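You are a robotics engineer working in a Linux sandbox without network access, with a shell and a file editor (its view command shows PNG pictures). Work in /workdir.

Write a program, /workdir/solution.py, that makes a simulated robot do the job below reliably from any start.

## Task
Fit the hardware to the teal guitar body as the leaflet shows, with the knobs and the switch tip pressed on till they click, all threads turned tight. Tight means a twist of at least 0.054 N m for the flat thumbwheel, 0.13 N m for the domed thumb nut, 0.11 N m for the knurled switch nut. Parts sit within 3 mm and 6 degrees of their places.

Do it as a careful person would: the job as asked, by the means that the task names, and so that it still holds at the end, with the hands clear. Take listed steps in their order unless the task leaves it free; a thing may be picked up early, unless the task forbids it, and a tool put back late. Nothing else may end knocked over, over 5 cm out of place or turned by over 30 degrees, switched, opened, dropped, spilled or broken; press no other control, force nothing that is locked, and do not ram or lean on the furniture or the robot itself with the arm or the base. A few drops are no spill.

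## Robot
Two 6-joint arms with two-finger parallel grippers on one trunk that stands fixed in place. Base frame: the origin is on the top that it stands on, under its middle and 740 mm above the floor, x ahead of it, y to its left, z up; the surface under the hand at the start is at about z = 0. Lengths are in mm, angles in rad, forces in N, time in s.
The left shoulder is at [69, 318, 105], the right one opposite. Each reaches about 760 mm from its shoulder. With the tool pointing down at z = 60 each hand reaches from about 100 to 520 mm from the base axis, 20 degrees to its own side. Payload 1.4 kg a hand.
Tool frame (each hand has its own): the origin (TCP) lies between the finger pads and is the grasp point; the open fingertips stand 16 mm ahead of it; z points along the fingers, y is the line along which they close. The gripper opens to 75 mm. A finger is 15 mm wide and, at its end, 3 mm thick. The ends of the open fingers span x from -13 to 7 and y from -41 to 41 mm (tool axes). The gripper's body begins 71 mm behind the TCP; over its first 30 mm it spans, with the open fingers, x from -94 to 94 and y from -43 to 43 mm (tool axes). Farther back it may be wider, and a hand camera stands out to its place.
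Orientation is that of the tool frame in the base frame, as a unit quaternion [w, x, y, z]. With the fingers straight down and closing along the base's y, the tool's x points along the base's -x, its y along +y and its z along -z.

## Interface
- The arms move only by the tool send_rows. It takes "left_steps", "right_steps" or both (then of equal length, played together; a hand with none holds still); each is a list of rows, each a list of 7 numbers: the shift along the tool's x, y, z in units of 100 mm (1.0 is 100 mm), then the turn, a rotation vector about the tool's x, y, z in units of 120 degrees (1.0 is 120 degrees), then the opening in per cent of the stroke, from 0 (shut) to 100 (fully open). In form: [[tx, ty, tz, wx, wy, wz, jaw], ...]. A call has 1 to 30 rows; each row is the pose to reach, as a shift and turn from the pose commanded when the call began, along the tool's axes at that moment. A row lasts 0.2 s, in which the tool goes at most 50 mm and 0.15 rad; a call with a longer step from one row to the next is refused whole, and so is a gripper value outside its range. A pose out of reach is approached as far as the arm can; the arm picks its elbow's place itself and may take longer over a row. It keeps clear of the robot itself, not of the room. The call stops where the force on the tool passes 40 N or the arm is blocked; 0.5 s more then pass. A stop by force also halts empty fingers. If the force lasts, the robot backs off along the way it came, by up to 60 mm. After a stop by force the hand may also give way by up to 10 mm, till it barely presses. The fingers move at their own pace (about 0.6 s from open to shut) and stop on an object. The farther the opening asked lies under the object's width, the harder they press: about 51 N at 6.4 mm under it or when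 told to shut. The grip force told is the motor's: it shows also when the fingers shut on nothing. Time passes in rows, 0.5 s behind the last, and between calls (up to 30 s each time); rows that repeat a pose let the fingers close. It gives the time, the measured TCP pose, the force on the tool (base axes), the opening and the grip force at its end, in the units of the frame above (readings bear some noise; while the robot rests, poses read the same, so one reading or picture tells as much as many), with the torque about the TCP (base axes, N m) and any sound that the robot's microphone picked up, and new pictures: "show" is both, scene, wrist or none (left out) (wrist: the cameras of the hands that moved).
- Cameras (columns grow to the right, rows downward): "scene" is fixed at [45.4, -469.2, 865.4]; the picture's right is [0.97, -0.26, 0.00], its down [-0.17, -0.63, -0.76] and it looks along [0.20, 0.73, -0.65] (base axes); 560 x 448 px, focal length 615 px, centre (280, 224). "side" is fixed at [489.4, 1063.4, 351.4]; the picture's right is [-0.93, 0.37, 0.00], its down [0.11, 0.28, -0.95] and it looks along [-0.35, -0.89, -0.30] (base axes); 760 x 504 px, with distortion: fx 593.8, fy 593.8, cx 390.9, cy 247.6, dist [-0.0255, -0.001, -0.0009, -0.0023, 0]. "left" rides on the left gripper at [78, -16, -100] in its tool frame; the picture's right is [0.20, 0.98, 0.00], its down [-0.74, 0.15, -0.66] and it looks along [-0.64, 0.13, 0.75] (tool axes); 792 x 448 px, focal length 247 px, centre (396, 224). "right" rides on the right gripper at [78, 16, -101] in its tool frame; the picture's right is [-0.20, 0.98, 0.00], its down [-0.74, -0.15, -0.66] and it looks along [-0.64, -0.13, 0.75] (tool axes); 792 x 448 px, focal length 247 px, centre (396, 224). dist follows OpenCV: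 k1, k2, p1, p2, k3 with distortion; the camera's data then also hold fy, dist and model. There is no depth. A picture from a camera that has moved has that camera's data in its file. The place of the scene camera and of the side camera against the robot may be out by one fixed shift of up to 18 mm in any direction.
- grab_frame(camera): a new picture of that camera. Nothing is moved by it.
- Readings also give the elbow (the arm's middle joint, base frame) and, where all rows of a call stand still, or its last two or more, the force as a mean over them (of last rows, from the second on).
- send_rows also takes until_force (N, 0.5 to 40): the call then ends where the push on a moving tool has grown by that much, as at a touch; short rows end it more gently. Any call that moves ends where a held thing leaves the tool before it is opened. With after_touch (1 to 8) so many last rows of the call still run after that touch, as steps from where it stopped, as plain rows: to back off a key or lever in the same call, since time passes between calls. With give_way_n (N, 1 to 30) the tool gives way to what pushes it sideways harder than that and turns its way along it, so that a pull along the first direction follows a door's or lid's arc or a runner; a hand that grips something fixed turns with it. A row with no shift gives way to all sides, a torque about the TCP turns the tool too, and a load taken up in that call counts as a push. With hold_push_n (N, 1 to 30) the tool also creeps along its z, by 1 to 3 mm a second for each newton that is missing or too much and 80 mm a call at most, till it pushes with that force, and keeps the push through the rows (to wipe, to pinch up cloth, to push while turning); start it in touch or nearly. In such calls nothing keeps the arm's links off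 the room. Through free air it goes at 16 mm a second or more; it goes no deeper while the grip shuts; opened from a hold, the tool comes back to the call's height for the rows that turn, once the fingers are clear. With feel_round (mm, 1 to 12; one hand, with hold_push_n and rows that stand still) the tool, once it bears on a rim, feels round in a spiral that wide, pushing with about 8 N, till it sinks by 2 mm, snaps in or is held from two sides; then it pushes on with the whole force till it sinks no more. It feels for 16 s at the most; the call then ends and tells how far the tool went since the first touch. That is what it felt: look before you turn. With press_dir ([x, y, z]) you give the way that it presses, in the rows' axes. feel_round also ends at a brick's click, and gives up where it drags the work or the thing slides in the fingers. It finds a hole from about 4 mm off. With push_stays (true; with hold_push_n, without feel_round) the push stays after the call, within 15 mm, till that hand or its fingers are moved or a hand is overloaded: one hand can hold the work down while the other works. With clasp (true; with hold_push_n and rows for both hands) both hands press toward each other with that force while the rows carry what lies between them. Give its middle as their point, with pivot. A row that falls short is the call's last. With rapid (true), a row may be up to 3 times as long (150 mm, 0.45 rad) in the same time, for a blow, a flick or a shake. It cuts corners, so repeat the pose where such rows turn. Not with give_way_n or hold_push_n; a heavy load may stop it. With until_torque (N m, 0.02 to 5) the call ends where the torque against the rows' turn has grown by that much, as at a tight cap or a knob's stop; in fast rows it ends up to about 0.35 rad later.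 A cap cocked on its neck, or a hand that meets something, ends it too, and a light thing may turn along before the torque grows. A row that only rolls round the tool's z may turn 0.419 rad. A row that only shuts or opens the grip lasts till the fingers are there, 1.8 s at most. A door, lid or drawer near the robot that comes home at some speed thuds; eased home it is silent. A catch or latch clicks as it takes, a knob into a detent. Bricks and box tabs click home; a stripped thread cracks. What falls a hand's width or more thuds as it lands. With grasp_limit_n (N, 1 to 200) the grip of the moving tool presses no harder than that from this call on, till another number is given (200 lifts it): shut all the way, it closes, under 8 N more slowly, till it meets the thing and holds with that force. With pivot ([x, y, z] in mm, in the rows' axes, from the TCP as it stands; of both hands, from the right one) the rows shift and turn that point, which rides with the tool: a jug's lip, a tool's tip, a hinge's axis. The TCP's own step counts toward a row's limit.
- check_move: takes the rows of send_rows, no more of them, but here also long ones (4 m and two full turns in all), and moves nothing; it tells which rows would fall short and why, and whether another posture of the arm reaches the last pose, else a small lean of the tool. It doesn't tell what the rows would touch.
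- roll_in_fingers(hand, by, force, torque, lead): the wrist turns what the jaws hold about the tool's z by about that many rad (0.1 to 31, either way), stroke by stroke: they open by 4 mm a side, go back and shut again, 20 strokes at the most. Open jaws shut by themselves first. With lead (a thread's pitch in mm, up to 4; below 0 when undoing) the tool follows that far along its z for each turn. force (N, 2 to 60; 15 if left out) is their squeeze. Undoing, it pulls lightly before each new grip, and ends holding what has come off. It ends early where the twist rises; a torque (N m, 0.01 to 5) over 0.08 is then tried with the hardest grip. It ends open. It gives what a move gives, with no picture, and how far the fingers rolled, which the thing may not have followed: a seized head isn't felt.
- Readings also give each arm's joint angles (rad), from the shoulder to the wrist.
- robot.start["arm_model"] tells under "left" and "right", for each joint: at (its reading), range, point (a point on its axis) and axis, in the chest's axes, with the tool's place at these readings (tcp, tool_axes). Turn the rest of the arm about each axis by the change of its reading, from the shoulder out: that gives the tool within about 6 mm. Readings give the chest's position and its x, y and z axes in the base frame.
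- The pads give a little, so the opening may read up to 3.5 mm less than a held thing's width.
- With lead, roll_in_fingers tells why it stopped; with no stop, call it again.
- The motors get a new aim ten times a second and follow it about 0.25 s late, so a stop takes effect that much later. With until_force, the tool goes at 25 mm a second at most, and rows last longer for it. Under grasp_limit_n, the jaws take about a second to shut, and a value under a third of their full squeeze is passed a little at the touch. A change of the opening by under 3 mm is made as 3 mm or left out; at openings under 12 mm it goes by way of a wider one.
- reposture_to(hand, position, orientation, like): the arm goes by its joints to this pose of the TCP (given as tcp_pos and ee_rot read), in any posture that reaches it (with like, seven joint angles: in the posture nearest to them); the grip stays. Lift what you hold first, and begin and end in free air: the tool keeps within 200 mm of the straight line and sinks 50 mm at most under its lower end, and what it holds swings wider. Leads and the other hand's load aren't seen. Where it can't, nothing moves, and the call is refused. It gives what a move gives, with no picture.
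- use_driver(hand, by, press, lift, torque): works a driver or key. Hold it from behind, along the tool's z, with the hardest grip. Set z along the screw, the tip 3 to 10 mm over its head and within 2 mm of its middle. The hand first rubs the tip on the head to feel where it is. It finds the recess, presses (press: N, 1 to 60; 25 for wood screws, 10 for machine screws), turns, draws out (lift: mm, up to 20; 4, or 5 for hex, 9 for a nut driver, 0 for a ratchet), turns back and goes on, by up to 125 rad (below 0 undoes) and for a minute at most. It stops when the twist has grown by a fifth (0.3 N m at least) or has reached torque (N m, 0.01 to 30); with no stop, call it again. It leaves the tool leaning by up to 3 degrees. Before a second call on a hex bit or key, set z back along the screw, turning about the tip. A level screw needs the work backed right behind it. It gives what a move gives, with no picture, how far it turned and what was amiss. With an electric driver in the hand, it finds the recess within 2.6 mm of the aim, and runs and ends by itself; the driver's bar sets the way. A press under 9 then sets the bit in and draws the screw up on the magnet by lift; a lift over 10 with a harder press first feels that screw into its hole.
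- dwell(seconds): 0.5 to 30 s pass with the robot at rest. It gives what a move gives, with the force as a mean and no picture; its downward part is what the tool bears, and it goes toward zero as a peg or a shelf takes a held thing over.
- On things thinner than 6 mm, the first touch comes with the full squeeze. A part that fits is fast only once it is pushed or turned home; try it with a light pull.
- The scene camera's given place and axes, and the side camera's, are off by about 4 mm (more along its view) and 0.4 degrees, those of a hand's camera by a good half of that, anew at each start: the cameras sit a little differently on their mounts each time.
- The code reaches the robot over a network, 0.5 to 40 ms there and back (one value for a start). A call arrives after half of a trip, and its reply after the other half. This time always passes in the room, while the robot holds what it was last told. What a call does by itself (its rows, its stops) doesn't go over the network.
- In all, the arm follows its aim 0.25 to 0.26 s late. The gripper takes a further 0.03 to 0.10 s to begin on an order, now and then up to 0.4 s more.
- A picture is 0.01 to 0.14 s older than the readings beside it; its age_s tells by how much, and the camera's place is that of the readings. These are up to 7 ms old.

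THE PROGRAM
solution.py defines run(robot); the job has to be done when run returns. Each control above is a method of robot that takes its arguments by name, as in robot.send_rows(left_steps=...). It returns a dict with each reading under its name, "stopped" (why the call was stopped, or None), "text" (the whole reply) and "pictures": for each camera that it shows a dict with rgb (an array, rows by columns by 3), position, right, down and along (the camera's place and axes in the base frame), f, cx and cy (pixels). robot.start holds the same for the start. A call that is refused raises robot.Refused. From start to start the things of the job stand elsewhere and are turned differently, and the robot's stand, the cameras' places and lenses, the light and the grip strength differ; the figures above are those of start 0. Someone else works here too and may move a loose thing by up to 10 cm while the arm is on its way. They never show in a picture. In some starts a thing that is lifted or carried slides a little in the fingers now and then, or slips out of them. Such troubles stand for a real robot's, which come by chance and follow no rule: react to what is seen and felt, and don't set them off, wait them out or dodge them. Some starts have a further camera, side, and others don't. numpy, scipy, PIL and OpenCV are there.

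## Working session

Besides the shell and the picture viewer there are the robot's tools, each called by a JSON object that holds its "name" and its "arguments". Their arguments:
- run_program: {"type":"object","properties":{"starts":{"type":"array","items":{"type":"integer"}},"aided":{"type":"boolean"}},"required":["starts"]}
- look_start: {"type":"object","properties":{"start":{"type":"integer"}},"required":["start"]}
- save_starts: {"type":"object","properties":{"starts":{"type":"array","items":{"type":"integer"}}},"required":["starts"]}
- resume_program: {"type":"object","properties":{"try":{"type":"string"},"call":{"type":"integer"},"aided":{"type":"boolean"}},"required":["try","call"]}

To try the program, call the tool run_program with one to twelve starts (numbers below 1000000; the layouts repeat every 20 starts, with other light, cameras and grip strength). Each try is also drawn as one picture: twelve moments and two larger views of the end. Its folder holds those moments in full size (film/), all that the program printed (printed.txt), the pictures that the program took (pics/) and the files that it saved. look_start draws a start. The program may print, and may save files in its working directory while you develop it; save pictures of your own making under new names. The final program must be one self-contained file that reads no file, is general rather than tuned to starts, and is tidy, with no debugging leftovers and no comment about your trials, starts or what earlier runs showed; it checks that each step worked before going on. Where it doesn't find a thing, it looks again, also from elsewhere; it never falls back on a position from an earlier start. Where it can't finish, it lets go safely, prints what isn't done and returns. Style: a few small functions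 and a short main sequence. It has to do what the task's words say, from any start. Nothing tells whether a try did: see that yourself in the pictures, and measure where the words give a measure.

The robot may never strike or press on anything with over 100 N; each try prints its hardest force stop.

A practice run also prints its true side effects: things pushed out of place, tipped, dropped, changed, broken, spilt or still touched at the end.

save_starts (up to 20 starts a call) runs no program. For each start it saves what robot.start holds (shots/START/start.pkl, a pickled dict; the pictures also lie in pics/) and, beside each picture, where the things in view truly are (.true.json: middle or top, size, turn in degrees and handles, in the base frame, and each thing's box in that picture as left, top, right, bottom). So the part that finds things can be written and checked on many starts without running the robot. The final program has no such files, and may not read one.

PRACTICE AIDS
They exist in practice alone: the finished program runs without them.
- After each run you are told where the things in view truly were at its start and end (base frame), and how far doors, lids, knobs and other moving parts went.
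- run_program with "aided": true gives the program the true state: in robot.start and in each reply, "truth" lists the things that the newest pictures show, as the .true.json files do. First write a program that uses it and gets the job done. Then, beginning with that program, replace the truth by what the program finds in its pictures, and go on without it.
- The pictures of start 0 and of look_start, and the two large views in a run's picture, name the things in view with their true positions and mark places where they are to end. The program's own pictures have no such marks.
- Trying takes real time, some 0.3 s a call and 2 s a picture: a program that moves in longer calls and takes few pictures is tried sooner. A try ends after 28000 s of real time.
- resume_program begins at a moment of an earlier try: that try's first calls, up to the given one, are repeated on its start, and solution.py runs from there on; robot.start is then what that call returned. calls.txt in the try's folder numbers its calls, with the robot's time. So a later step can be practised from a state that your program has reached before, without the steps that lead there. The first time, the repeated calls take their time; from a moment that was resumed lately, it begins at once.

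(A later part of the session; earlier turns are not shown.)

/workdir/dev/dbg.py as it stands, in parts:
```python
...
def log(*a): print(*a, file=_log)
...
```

```bash
cd /workdir/dev; n=$(grep -n "CHECKPOINT.*17 black knob held" ../runs/050_start227/log.txt | head -1 | cut -d: -f1); sed -n "$((n)),$((n+100))p" ../runs/050_start227/log.txt | cut -c1-180
```

```text
CHECKPOINT 1202 17 black knob held
    ease 0.3183180302769617 204
  #1203 t=1549.3 rows l n=4  z=123.5 Fz=-0.7 gap=22.4 
  #1204 t=1553.9 rows l n=20  z=128.8 Fz=2.0 gap=22.4 
  [view 246]
    body [ 352.3  -136.57   45.71    0.01   -0.12   -0.23] edges 204 sup 0.69
    held [ 1.32 -0.02 -0.02] [ 1.33  0.07 -0.02  0.   -0.15 -0.  ] like 0.91 sup 1.00
  #1206 t=1555.1 rows l n=2  z=100.8 Fz=0.5 gap=22.4 
  #1207 t=1556.0 rows l n=2  z=94.0 Fz=-0.2 gap=22.4 
  #1208 t=1557.4 rows l n=4  z=85.1 Fz=1.2 gap=22.4 
  [view 247]
    body [ 351.24 -138.4    45.43   -0.21    0.05   -0.21] edges 108 sup 0.54
    held [ 1.33  0.07 -0.02] [ 1.33  0.09 -0.02  0.   -0.15 -0.  ] like 0.82 sup 0.95
  #1210 t=1558.9 rows l n=4  z=76.7 Fz=0.1 gap=22.4 
  [view 248]
    body [ 352.37 -138.1    46.17   -0.11    0.02   -0.1 ] edges 112 sup 0.61
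    held [ 1.33  0.07 -0.02] [ 1.32  0.12 -0.02 -0.   -0.15 -0.  ] like 0.84 sup 0.90
  #1212 t=1560.2 rows l n=3  z=73.1 Fz=-0.3 gap=22.4 
    off [ 0.26 -0.56 -1.2  -0.2   0.21  0.28]
  #1213 t=1561.6 rows l n=4 {'hold_push_n': 4} z=62.0 Fz=0.9 gap=22.4 
  [view 249]
    body [ 352.01 -137.51   44.11   -0.22    0.49   -0.03] edges 71 sup 0.46
    BODY [ 21.31 -82.47  45.49   0.57   0.86 -12.79] edges 8 sup 0.22
TROUBLE the body is not seen clearly
  #1215 t=1562.8 rows l n=1  z=62.1 Fz=0.6 gap=22.4 
  #1218 t=1564.4 rows l n=3  z=119.1 Fz=-2.2 gap=22.4 
  #1219 t=1568.7 rows l n=18  z=125.4 Fz=-0.6 gap=22.4 
  #1220 t=1570.0 rows l n=4  z=29.2 Fz=0.7 gap=22.4 
  #1221 t=1571.8 rows l n=6 {'hold_push_n': 5} z=15.9 Fz=4.3 gap=22.4 
    set down [290.94 138.62   1.94  -0.1   -0.6  -29.94]
  #1222 t=1573.2 rows l n=1  z=16.5 Fz=0.8 gap=32.3 
  #1223 t=1574.0 rows l n=1  z=38.5 Fz=-0.3 gap=32.3 
    arm left 0
  #1224 t=1574.9 rows l n=1  z=49.8 Fz=-0.9 gap=32.3 
  #1225 t=1575.9 rows l n=2  z=122.7 Fz=-2.2 gap=32.3 
  #1226 t=1576.8 rows l n=1  z=124.2 Fz=-1.1 gap=37.4 
  #1228 t=1577.7 rows l n=1  z=125.2 Fz=0.2 gap=37.4 
  #1229 t=1579.5 rows l n=6  z=53.6 Fz=-0.1 gap=37.4 
  [view 250]
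    spot [289.03 140.18   1.95   0.03  -0.   -29.91] score 0.87 moved [-1.91  1.56] 0
  #1231 t=1580.3 rows l n=1  z=43.8 Fz=-0.3 gap=37.4 
  #1232 t=1581.3 rows l n=2  z=35.2 Fz=0.8 gap=37.4 
  #1233 t=1582.4 rows l n=3  z=23.5 Fz=1.3 gap=37.4 
  #1234 t=1584.0 rows l n=5 {'hold_push_n': 3} z=16.3 Fz=3.7 gap=37.4 
  [view 251]
    part [289.71 139.64   1.54   0.     0.   -29.94] like 0.87
    landed True [-1.45  0.44]
  #1236 t=1585.1 rows l n=1  z=16.4 Fz=3.6 gap=22.4 
  #1237 t=1586.1 rows l n=2  z=44.4 Fz=-1.1 gap=22.4 
  [view 252]
    held [ 1.45  0.   -0.05] [ 1.43  0.11 -0.05 -0.   -0.18 -0.  ] like 0.93 sup 1.00
CHECKPOINT 1238 17 black knob held
    ease 0.3234510964528372 204
  #1239 t=1587.8 rows l n=4  z=124.1 Fz=-0.9 gap=22.4 
  #1240 t=1591.9 rows l n=18  z=127.1 Fz=-0.7 gap=22.4 
  [view 253]
    body [ 351.96 -136.62   45.11    0.11   -0.08   -0.29] edges 201 sup 0.67
    held [ 1.43  0.11 -0.05] [ 1.5   0.15 -0.05 -0.   -0.18 -0.  ] like 0.91 sup 1.00
  #1242 t=1593.1 rows l n=2  z=99.3 Fz=-0.6 gap=22.4 
  #1243 t=1594.1 rows l n=2  z=95.4 Fz=0.8 gap=22.4 
  #1244 t=1595.4 rows l n=4  z=83.8 Fz=2.1 gap=22.4 
  [view 254]
    body [ 351.9  -138.01   44.82    0.03    0.06   -0.15] edges 113 sup 0.57
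    held [ 1.5   0.15 -0.05] [ 1.5   0.18 -0.05 -0.   -0.18 -0.  ] like 0.84 sup 0.95
  #1246 t=1597.0 rows l n=4  z=76.3 Fz=0.5 gap=22.4 
  [view 255]
    body [ 351.8  -138.03   45.45    0.01   -0.01   -0.24] edges 103 sup 0.59
    held [ 1.5   0.15 -0.05] [ 1.47  0.14 -0.05 -0.   -0.18 -0.  ] like 0.87 sup 1.00
  #1248 t=1598.3 rows l n=3  z=74.5 Fz=-0.9 gap=22.4 
    off [ 1.33  0.72  0.19  0.02 -0.    0.18]
  #1249 t=1599.7 rows l n=4 {'hold_push_n': 4} z=71.8 Fz=3.6 gap=22.4 
  [view 256]
    body [ 352.17 -137.28   45.17    0.06    0.06   -0.14] edges 102 sup 0.59
    AT [0. 0.] [-0.32 -1.74 12.46]
  #1251 t=1600.9 rows l n=2  z=91.5 Fz=0.8 gap=22.4 
  #1252 t=1601.8 rows l n=2  z=94.8 Fz=-0.1 gap=22.4 
  #1253 t=1603.2 rows l n=4  z=85.9 Fz=1.4 gap=22.4 
  [view 257]
    body [ 351.42 -138.23   45.43   -0.1     0.14   -0.2 ] edges 113 sup 0.55
    held [ 1.5   0.15 -0.05] [ 1.52  0.19 -0.05 -0.   -0.18 -0.  ] like 0.82 sup 0.95
  #1255 t=1604.8 rows l n=4  z=77.0 Fz=-0.2 gap=22.4 
  [view 258]
    body [ 350.88 -138.36   44.94   -0.14    0.05   -0.18] edges 95 sup 0.53
    held [ 1.5   0.15 -0.05] [ 1.51  0.19 -0.05 -0.   -0.18 -0.  ] like 0.84 sup 0.89
  #1257 t=1606.1 rows l n=3  z=74.8 Fz=0.6 gap=22.4 
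    off [-0.37  1.37  1.66  0.43  0.08  0.12]
  #1258 t=1607.4 rows l n=4 {'hold_push_n': 4} z=64.6 Fz=0.0 gap=22.4 
  [view 259]
    body [ 351.92 -138.     45.     -0.27    0.39   -0.12] edges 84 sup 0.51
    AT [0. 0.] [ 0.04 -0.33  5.82]
  #1260 t=1608.7 rows l n=3 {'hold_push_n': 5} z=61.9 Fz=4.2 gap=22.4 
    at [ 0.35 -0.08  2.96]
  #1261 t=1610.5 rows l n=6 {'hold_push_n': 9} z=61.6 Fz=8.8 gap=22.4 
    at 47.544501897937415 [-0.2 -2.5  8.8]
  #1262 t=1612.2 rows l n=6 {'hold_push_n': 15} z=60.6 Fz=11.5 gap=22.4 
    at 46.68075453512573 [-2.4  2.2 11.5]
  #1263 t=1613.9 rows l n=6 {'hold_push_n': 22} z=59.5 Fz=18.4 gap=22.4 
    at 45.889873089375364 [-2.8  1.8 18.4]
  #1264 t=1615.7 rows l n=6 {'hold_push_n': 30} z=57.9 Fz=27.3 gap=22.4 heard: snap
    at 44.84601079003469 [-3.3 -0.4 27.3]
  #1265 t=1616.8 rows l n=3 {'hold_push_n': 2} z=58.8 Fz=13.9 gap=22.4 
```

```bash
cd /workdir/dev; cat ovb.py; grep -h "heard: snap" ../runs/0[3-5]*/log.txt | awk '{for(i=1;i<=NF;i++){if($i~/^Fz=/)f=substr($i,4); if($i~/^gap=/)g=substr($i,5)} if(g>20&&g<25) print int(f)}' | sort -n | uniq -c | tr '\n' ';'; python3 ovb.py 050_start227 249:17 247:17
```

```text
from rep import *
# usage: ovb.py run nfitted k... : overlay of the logged body
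R=Run(sys.argv[1]);ims=[]
txt=open(R.dir+'/log.txt').read()
for spec in sys.argv[2:]:
    k,nf=map(int,spec.split(':'))
    v=R.view(k);S=2;im=canvas(v,S,.75);a=v.arm
    m=re.search(r'\[view %d\]\n\s+body \[(.*?)\]'%k,txt)
    x=np.array(m.group(1).split(),float);B=inv(v.camera)@twist(x/[1,1,1,57.296,57.296,57.296])
    dots(im,v,CAVITIES+PEGS,B,S,(0,255,255),[apply(s.pose(s.seat),s.kind.volume()) for s in LEAFLET[:nf]],True)
    ims.append(im[:640])
sheet(ims,1,'../view/a.jpg',sys.argv[2:])
      1 10;      1 11;      7 12;     14 13;     14 14;      7 15;      2 16;     12 17;      8 18;     12 19;     25 20;     21 21;      3 22;      2 23;      8 24;      6 25;     14 26;     13 27;      6 28;      1 29;
```

View /workdir/view/a.jpg

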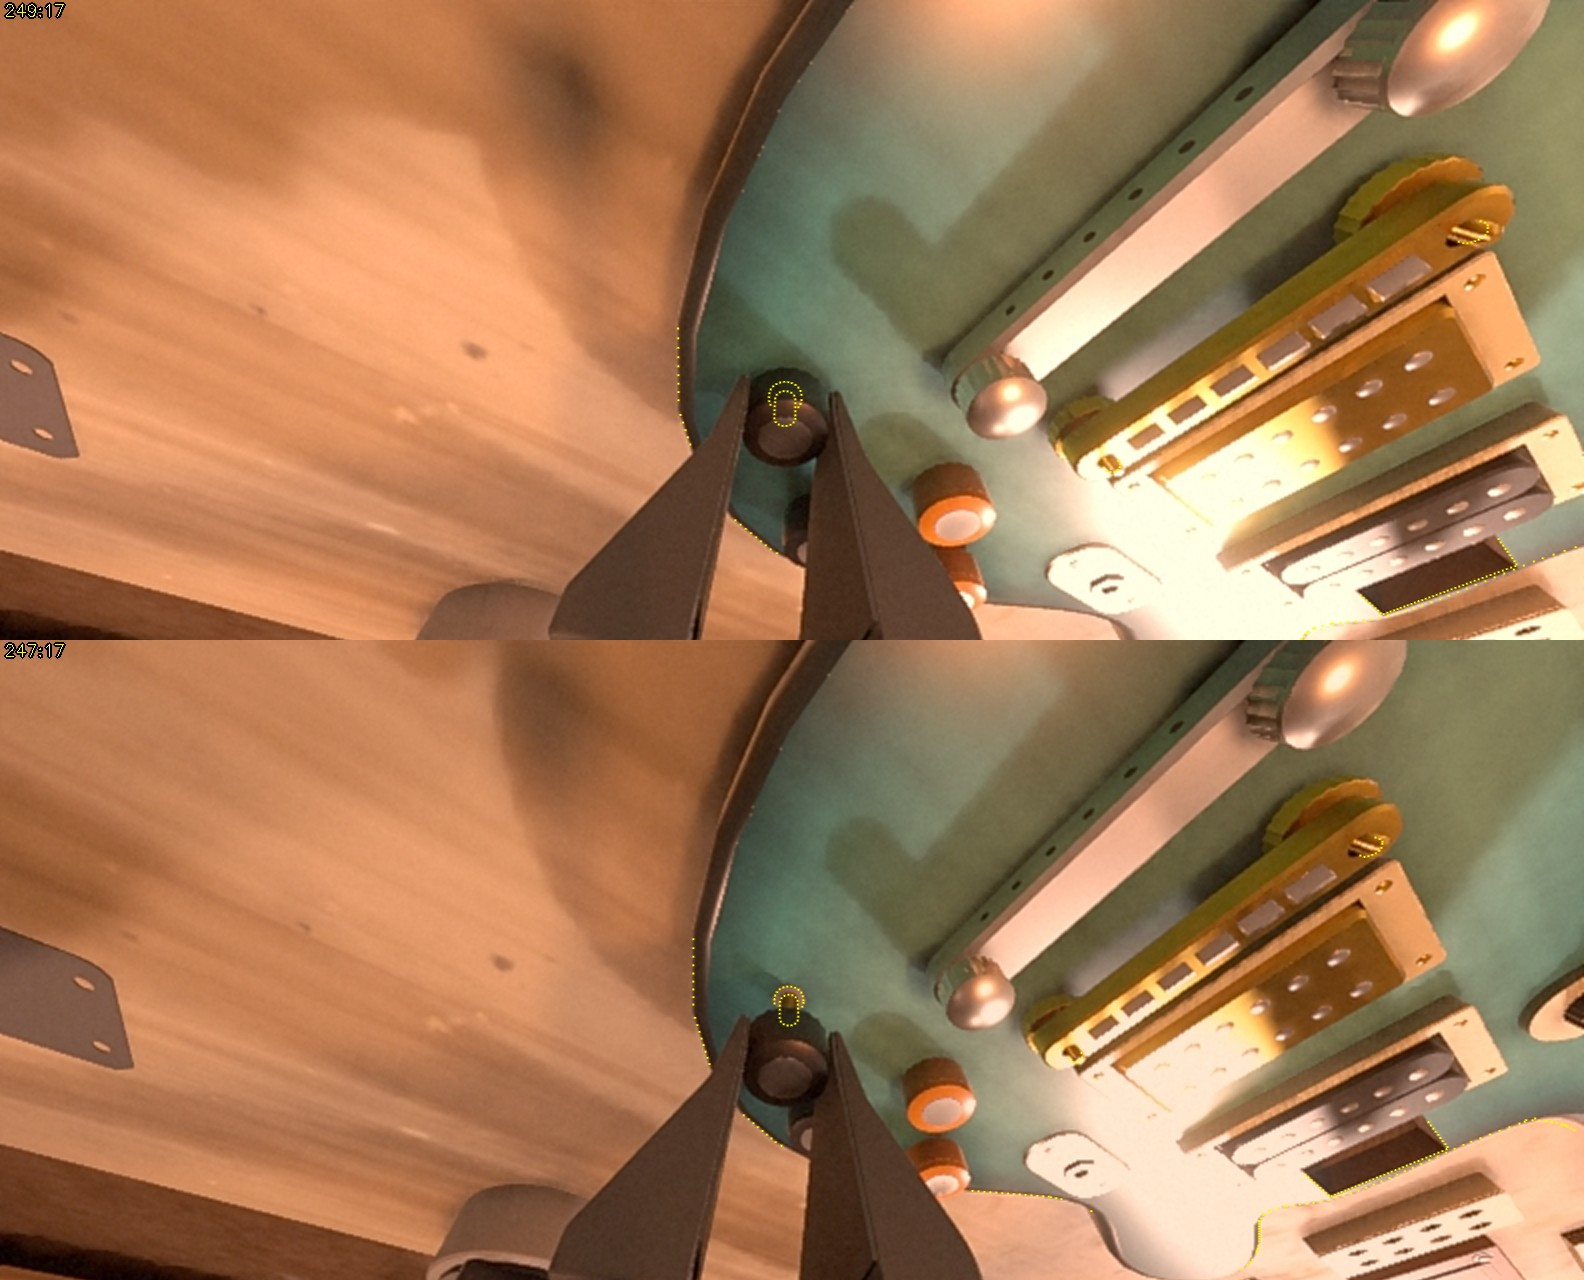

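```bash
cd /workdir/dev; grep -B1 "  BODY" ../runs/0[3-5]*/log.txt | cut -c1-150 | sed 's/..\/runs\///' | head -80; python3 - <<'P'
import re,glob,numpy as np
s=[]
for f in glob.glob('../runs/0[45]*/log.txt'):
    for m in re.finditer(r'    body \[.*?\] edges (\d+) sup ([\d.]+)',open(f).read()): s.append((int(m[1]),float(m[2])))
s=np.array(s);print(len(s),np.histogram(s[:,1],np.arange(0,1.05,.05))[0])
P
```

```text
039_start112/log.txt-    body [ 333.5  -134.03   43.68    0.02   -0.04    0.28] edges 18 sup 0.05
039_start112/log.txt:    BODY [ 283.04 -130.26   50.67    0.13    3.7     3.31] edges 222 sup 0.52
--
039_start112/log.txt-    body [ 282.36 -132.06   44.79    0.      0.46    4.5 ] edges 55 sup 0.18
039_start112/log.txt:    BODY [ 282.14 -126.74   55.8     0.39    5.18    3.57] edges 262 sup 0.93
--
039_start112/log.txt-    body [ 280.75 -127.52   46.14    0.     -0.04    3.49] edges 30 sup 0.11
039_start112/log.txt:    BODY [ 281.96 -127.16   56.37    0.28    5.16    3.44] edges 241 sup 0.92
--
039_start112/log.txt-    body [ 283.23 -126.08   45.24    0.13   -0.1     3.07] edges 29 sup 0.12
039_start112/log.txt:    BODY [ 281.84 -127.47   55.87    0.35    5.11    3.53] edges 202 sup 0.88
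--
039_start112/log.txt-    body [ 282.97 -125.15   44.16    0.71    0.69    3.92] edges 105 sup 0.41
039_start112/log.txt:    BODY [ 276.47 -132.76   52.2     1.4     3.37    4.16] edges 168 sup 0.72
--
039_start112/log.txt-    body [ 279.67 -130.96   45.9    -0.5     0.09    4.46] edges 54 sup 0.19
039_start112/log.txt:    BODY [ 284.08 -124.65   49.48   -1.33    3.06    1.99] edges 109 sup 0.38
--
039_start112/log.txt-    body [ 279.3  -130.78   46.07    0.21   -0.02    4.28] edges 83 sup 0.21
039_start112/log.txt:    BODY [ 277.43 -130.5    57.58    0.38    4.62    4.63] edges 298 sup 0.77
--
039_start112/log.txt-    body [ 277.03 -131.38   46.86   -0.7    -0.15    5.75] edges 117 sup 0.46
039_start112/log.txt:    BODY [ 279.86 -139.76   47.17    0.6     0.9     7.34] edges 105 sup 0.35
--
039_start112/log.txt-    body [ 280.71 -130.17   45.2     0.04    0.08    4.24] edges 92 sup 0.23
039_start112/log.txt:    BODY [ 287.65 -136.1    48.5     0.77    3.06    5.69] edges 231 sup 0.59
--
039_start112/log.txt-    body [ 283.88 -137.8    48.17   -0.55    0.84    6.04] edges 88 sup 0.27
039_start112/log.txt:    BODY [ 281.63 -133.47   55.2     0.56    4.62    4.52] edges 194 sup 0.56
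--
039_start112/log.txt-    body [ 279.49 -132.14   45.96   -1.      0.39    4.76] edges 83 sup 0.33
039_start112/log.txt:    BODY [ 277.16 -140.48   44.9     0.95   -1.02    8.85] edges 115 sup 0.39
--
039_start112/log.txt-    body [ 281.67 -136.86   45.29    0.78    0.32    5.92] edges 115 sup 0.28
039_start112/log.txt:    BODY [ 284.65 -133.     52.      0.53    3.8     5.15] edges 233 sup 0.58
--
039_start112/log.txt-    body [ 287.09 -133.1    49.27   -0.26   -0.11    4.17] edges 65 sup 0.21
039_start112/log.txt:    BODY [ 285.73 -141.55   54.06    1.61    4.06    4.57] edges 121 sup 0.40
--
039_start112/log.txt-    body [ 289.33 -136.62   44.85    0.75    2.12    5.97] edges 201 sup 0.49
039_start112/log.txt:    BODY [ 282.67 -133.22   52.48    0.34    3.92    4.57] edges 249 sup 0.61
--
039_start112/log.txt-    body [ 284.94 -131.75   49.86   -0.43   -0.16    3.84] edges 74 sup 0.24
039_start112/log.txt:    BODY [ 287.17 -141.96   53.69    1.73    3.91    4.66] edges 121 sup 0.40
--
039_start112/log.txt-    body [ 283.83 -137.07   45.16    0.8     0.77    5.86] edges 118 sup 0.29
039_start112/log.txt:    BODY [ 283.69 -133.11   52.57    0.54    3.86    4.98] edges 244 sup 0.59
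--
039_start112/log.txt-    body [ 287.19 -132.24   48.55   -0.49   -0.31    4.55] edges 58 sup 0.19
039_start112/log.txt:    BODY [ 278.24 -130.92   57.24    0.07    4.9     4.54] edges 283 sup 0.88
--
039_start112/log.txt-    body [ 278.53 -131.46   45.39   -0.95    0.38    4.64] edges 81 sup 0.31
039_start112/log.txt:    BODY [ 275.11 -140.46   46.16    0.05   -0.1     6.67] edges 106 sup 0.36
--
039_start112/log.txt-    body [ 276.61 -127.11   44.19    0.2     0.19    4.16] edges 44 sup 0.17
039_start112/log.txt:    BODY [ 273.41 -133.98   55.21   -0.26    3.71    4.76] edges 130 sup 0.56
--
039_start112/log.txt-    body [ 274.04 -132.64   44.48   -0.01    0.15    4.71] edges 17 sup 0.08
039_start112/log.txt:    BODY [241.27 -43.4   52.17   2.94  -2.6  -43.21] edges 53 sup 0.17
--
039_start112/log.txt-    body [ 272.75 -128.94   45.12    0.09    0.31    5.59] edges 49 sup 0.18
039_start112/log.txt:    BODY [ 275.85 -136.09   56.56    0.07    4.97    4.26] edges 140 sup 0.59
--
039_start112/log.txt-    body [ 275.17 -136.33   43.86   -0.01   -0.01    4.41] edges 14 sup 0.07
039_start112/log.txt:    BODY [234.19 -35.88  49.96   1.85  -3.44 -39.61] edges 47 sup 0.16
--
039_start112/log.txt-    body [ 276.93 -136.19   43.23    0.05   -0.15    3.89] edges 31 sup 0.12
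039_start112/log.txt:    BODY [ 275.64 -136.25   56.3     0.16    4.83    4.15] edges 140 sup 0.60
--
039_start112/log.txt-    body [ 275.87 -136.56   43.98    0.13    0.05    4.35] edges 17 sup 0.08
039_start112/log.txt:    BODY [ 275.9  -133.17   55.29   -0.08    4.86    5.19] edges 102 sup 0.55
--
039_start112/log.txt-    body [ 274.97 -131.66   43.7     0.06   -0.05    4.66] edges 20 sup 0.10
039_start112/log.txt:    BODY [245.62 -47.82  48.02   1.03  -2.45 -45.61] edges 53 sup 0.17
--
039_start112/log.txt-    body [ 277.31 -131.71   44.28   -0.26   -0.01    5.07] edges 23 sup 0.09
039_start112/log.txt:    BODY [ 276.03 -134.88   54.9     0.35    5.05    4.23] edges 136 sup 0.58
--
039_start112/log.txt-    body [ 275.46 -134.14   44.18    0.08    0.07    4.74] edges 12 sup 0.06
039_start112/log.txt:    BODY [ 276.64 -133.26   55.66   -0.1     4.99    5.12] edges 97 sup 0.55
4768 [   0    1    0    0    0    0    0    0    0    2    3    7   48  348
  431 1043 1512  965  400    8]
```

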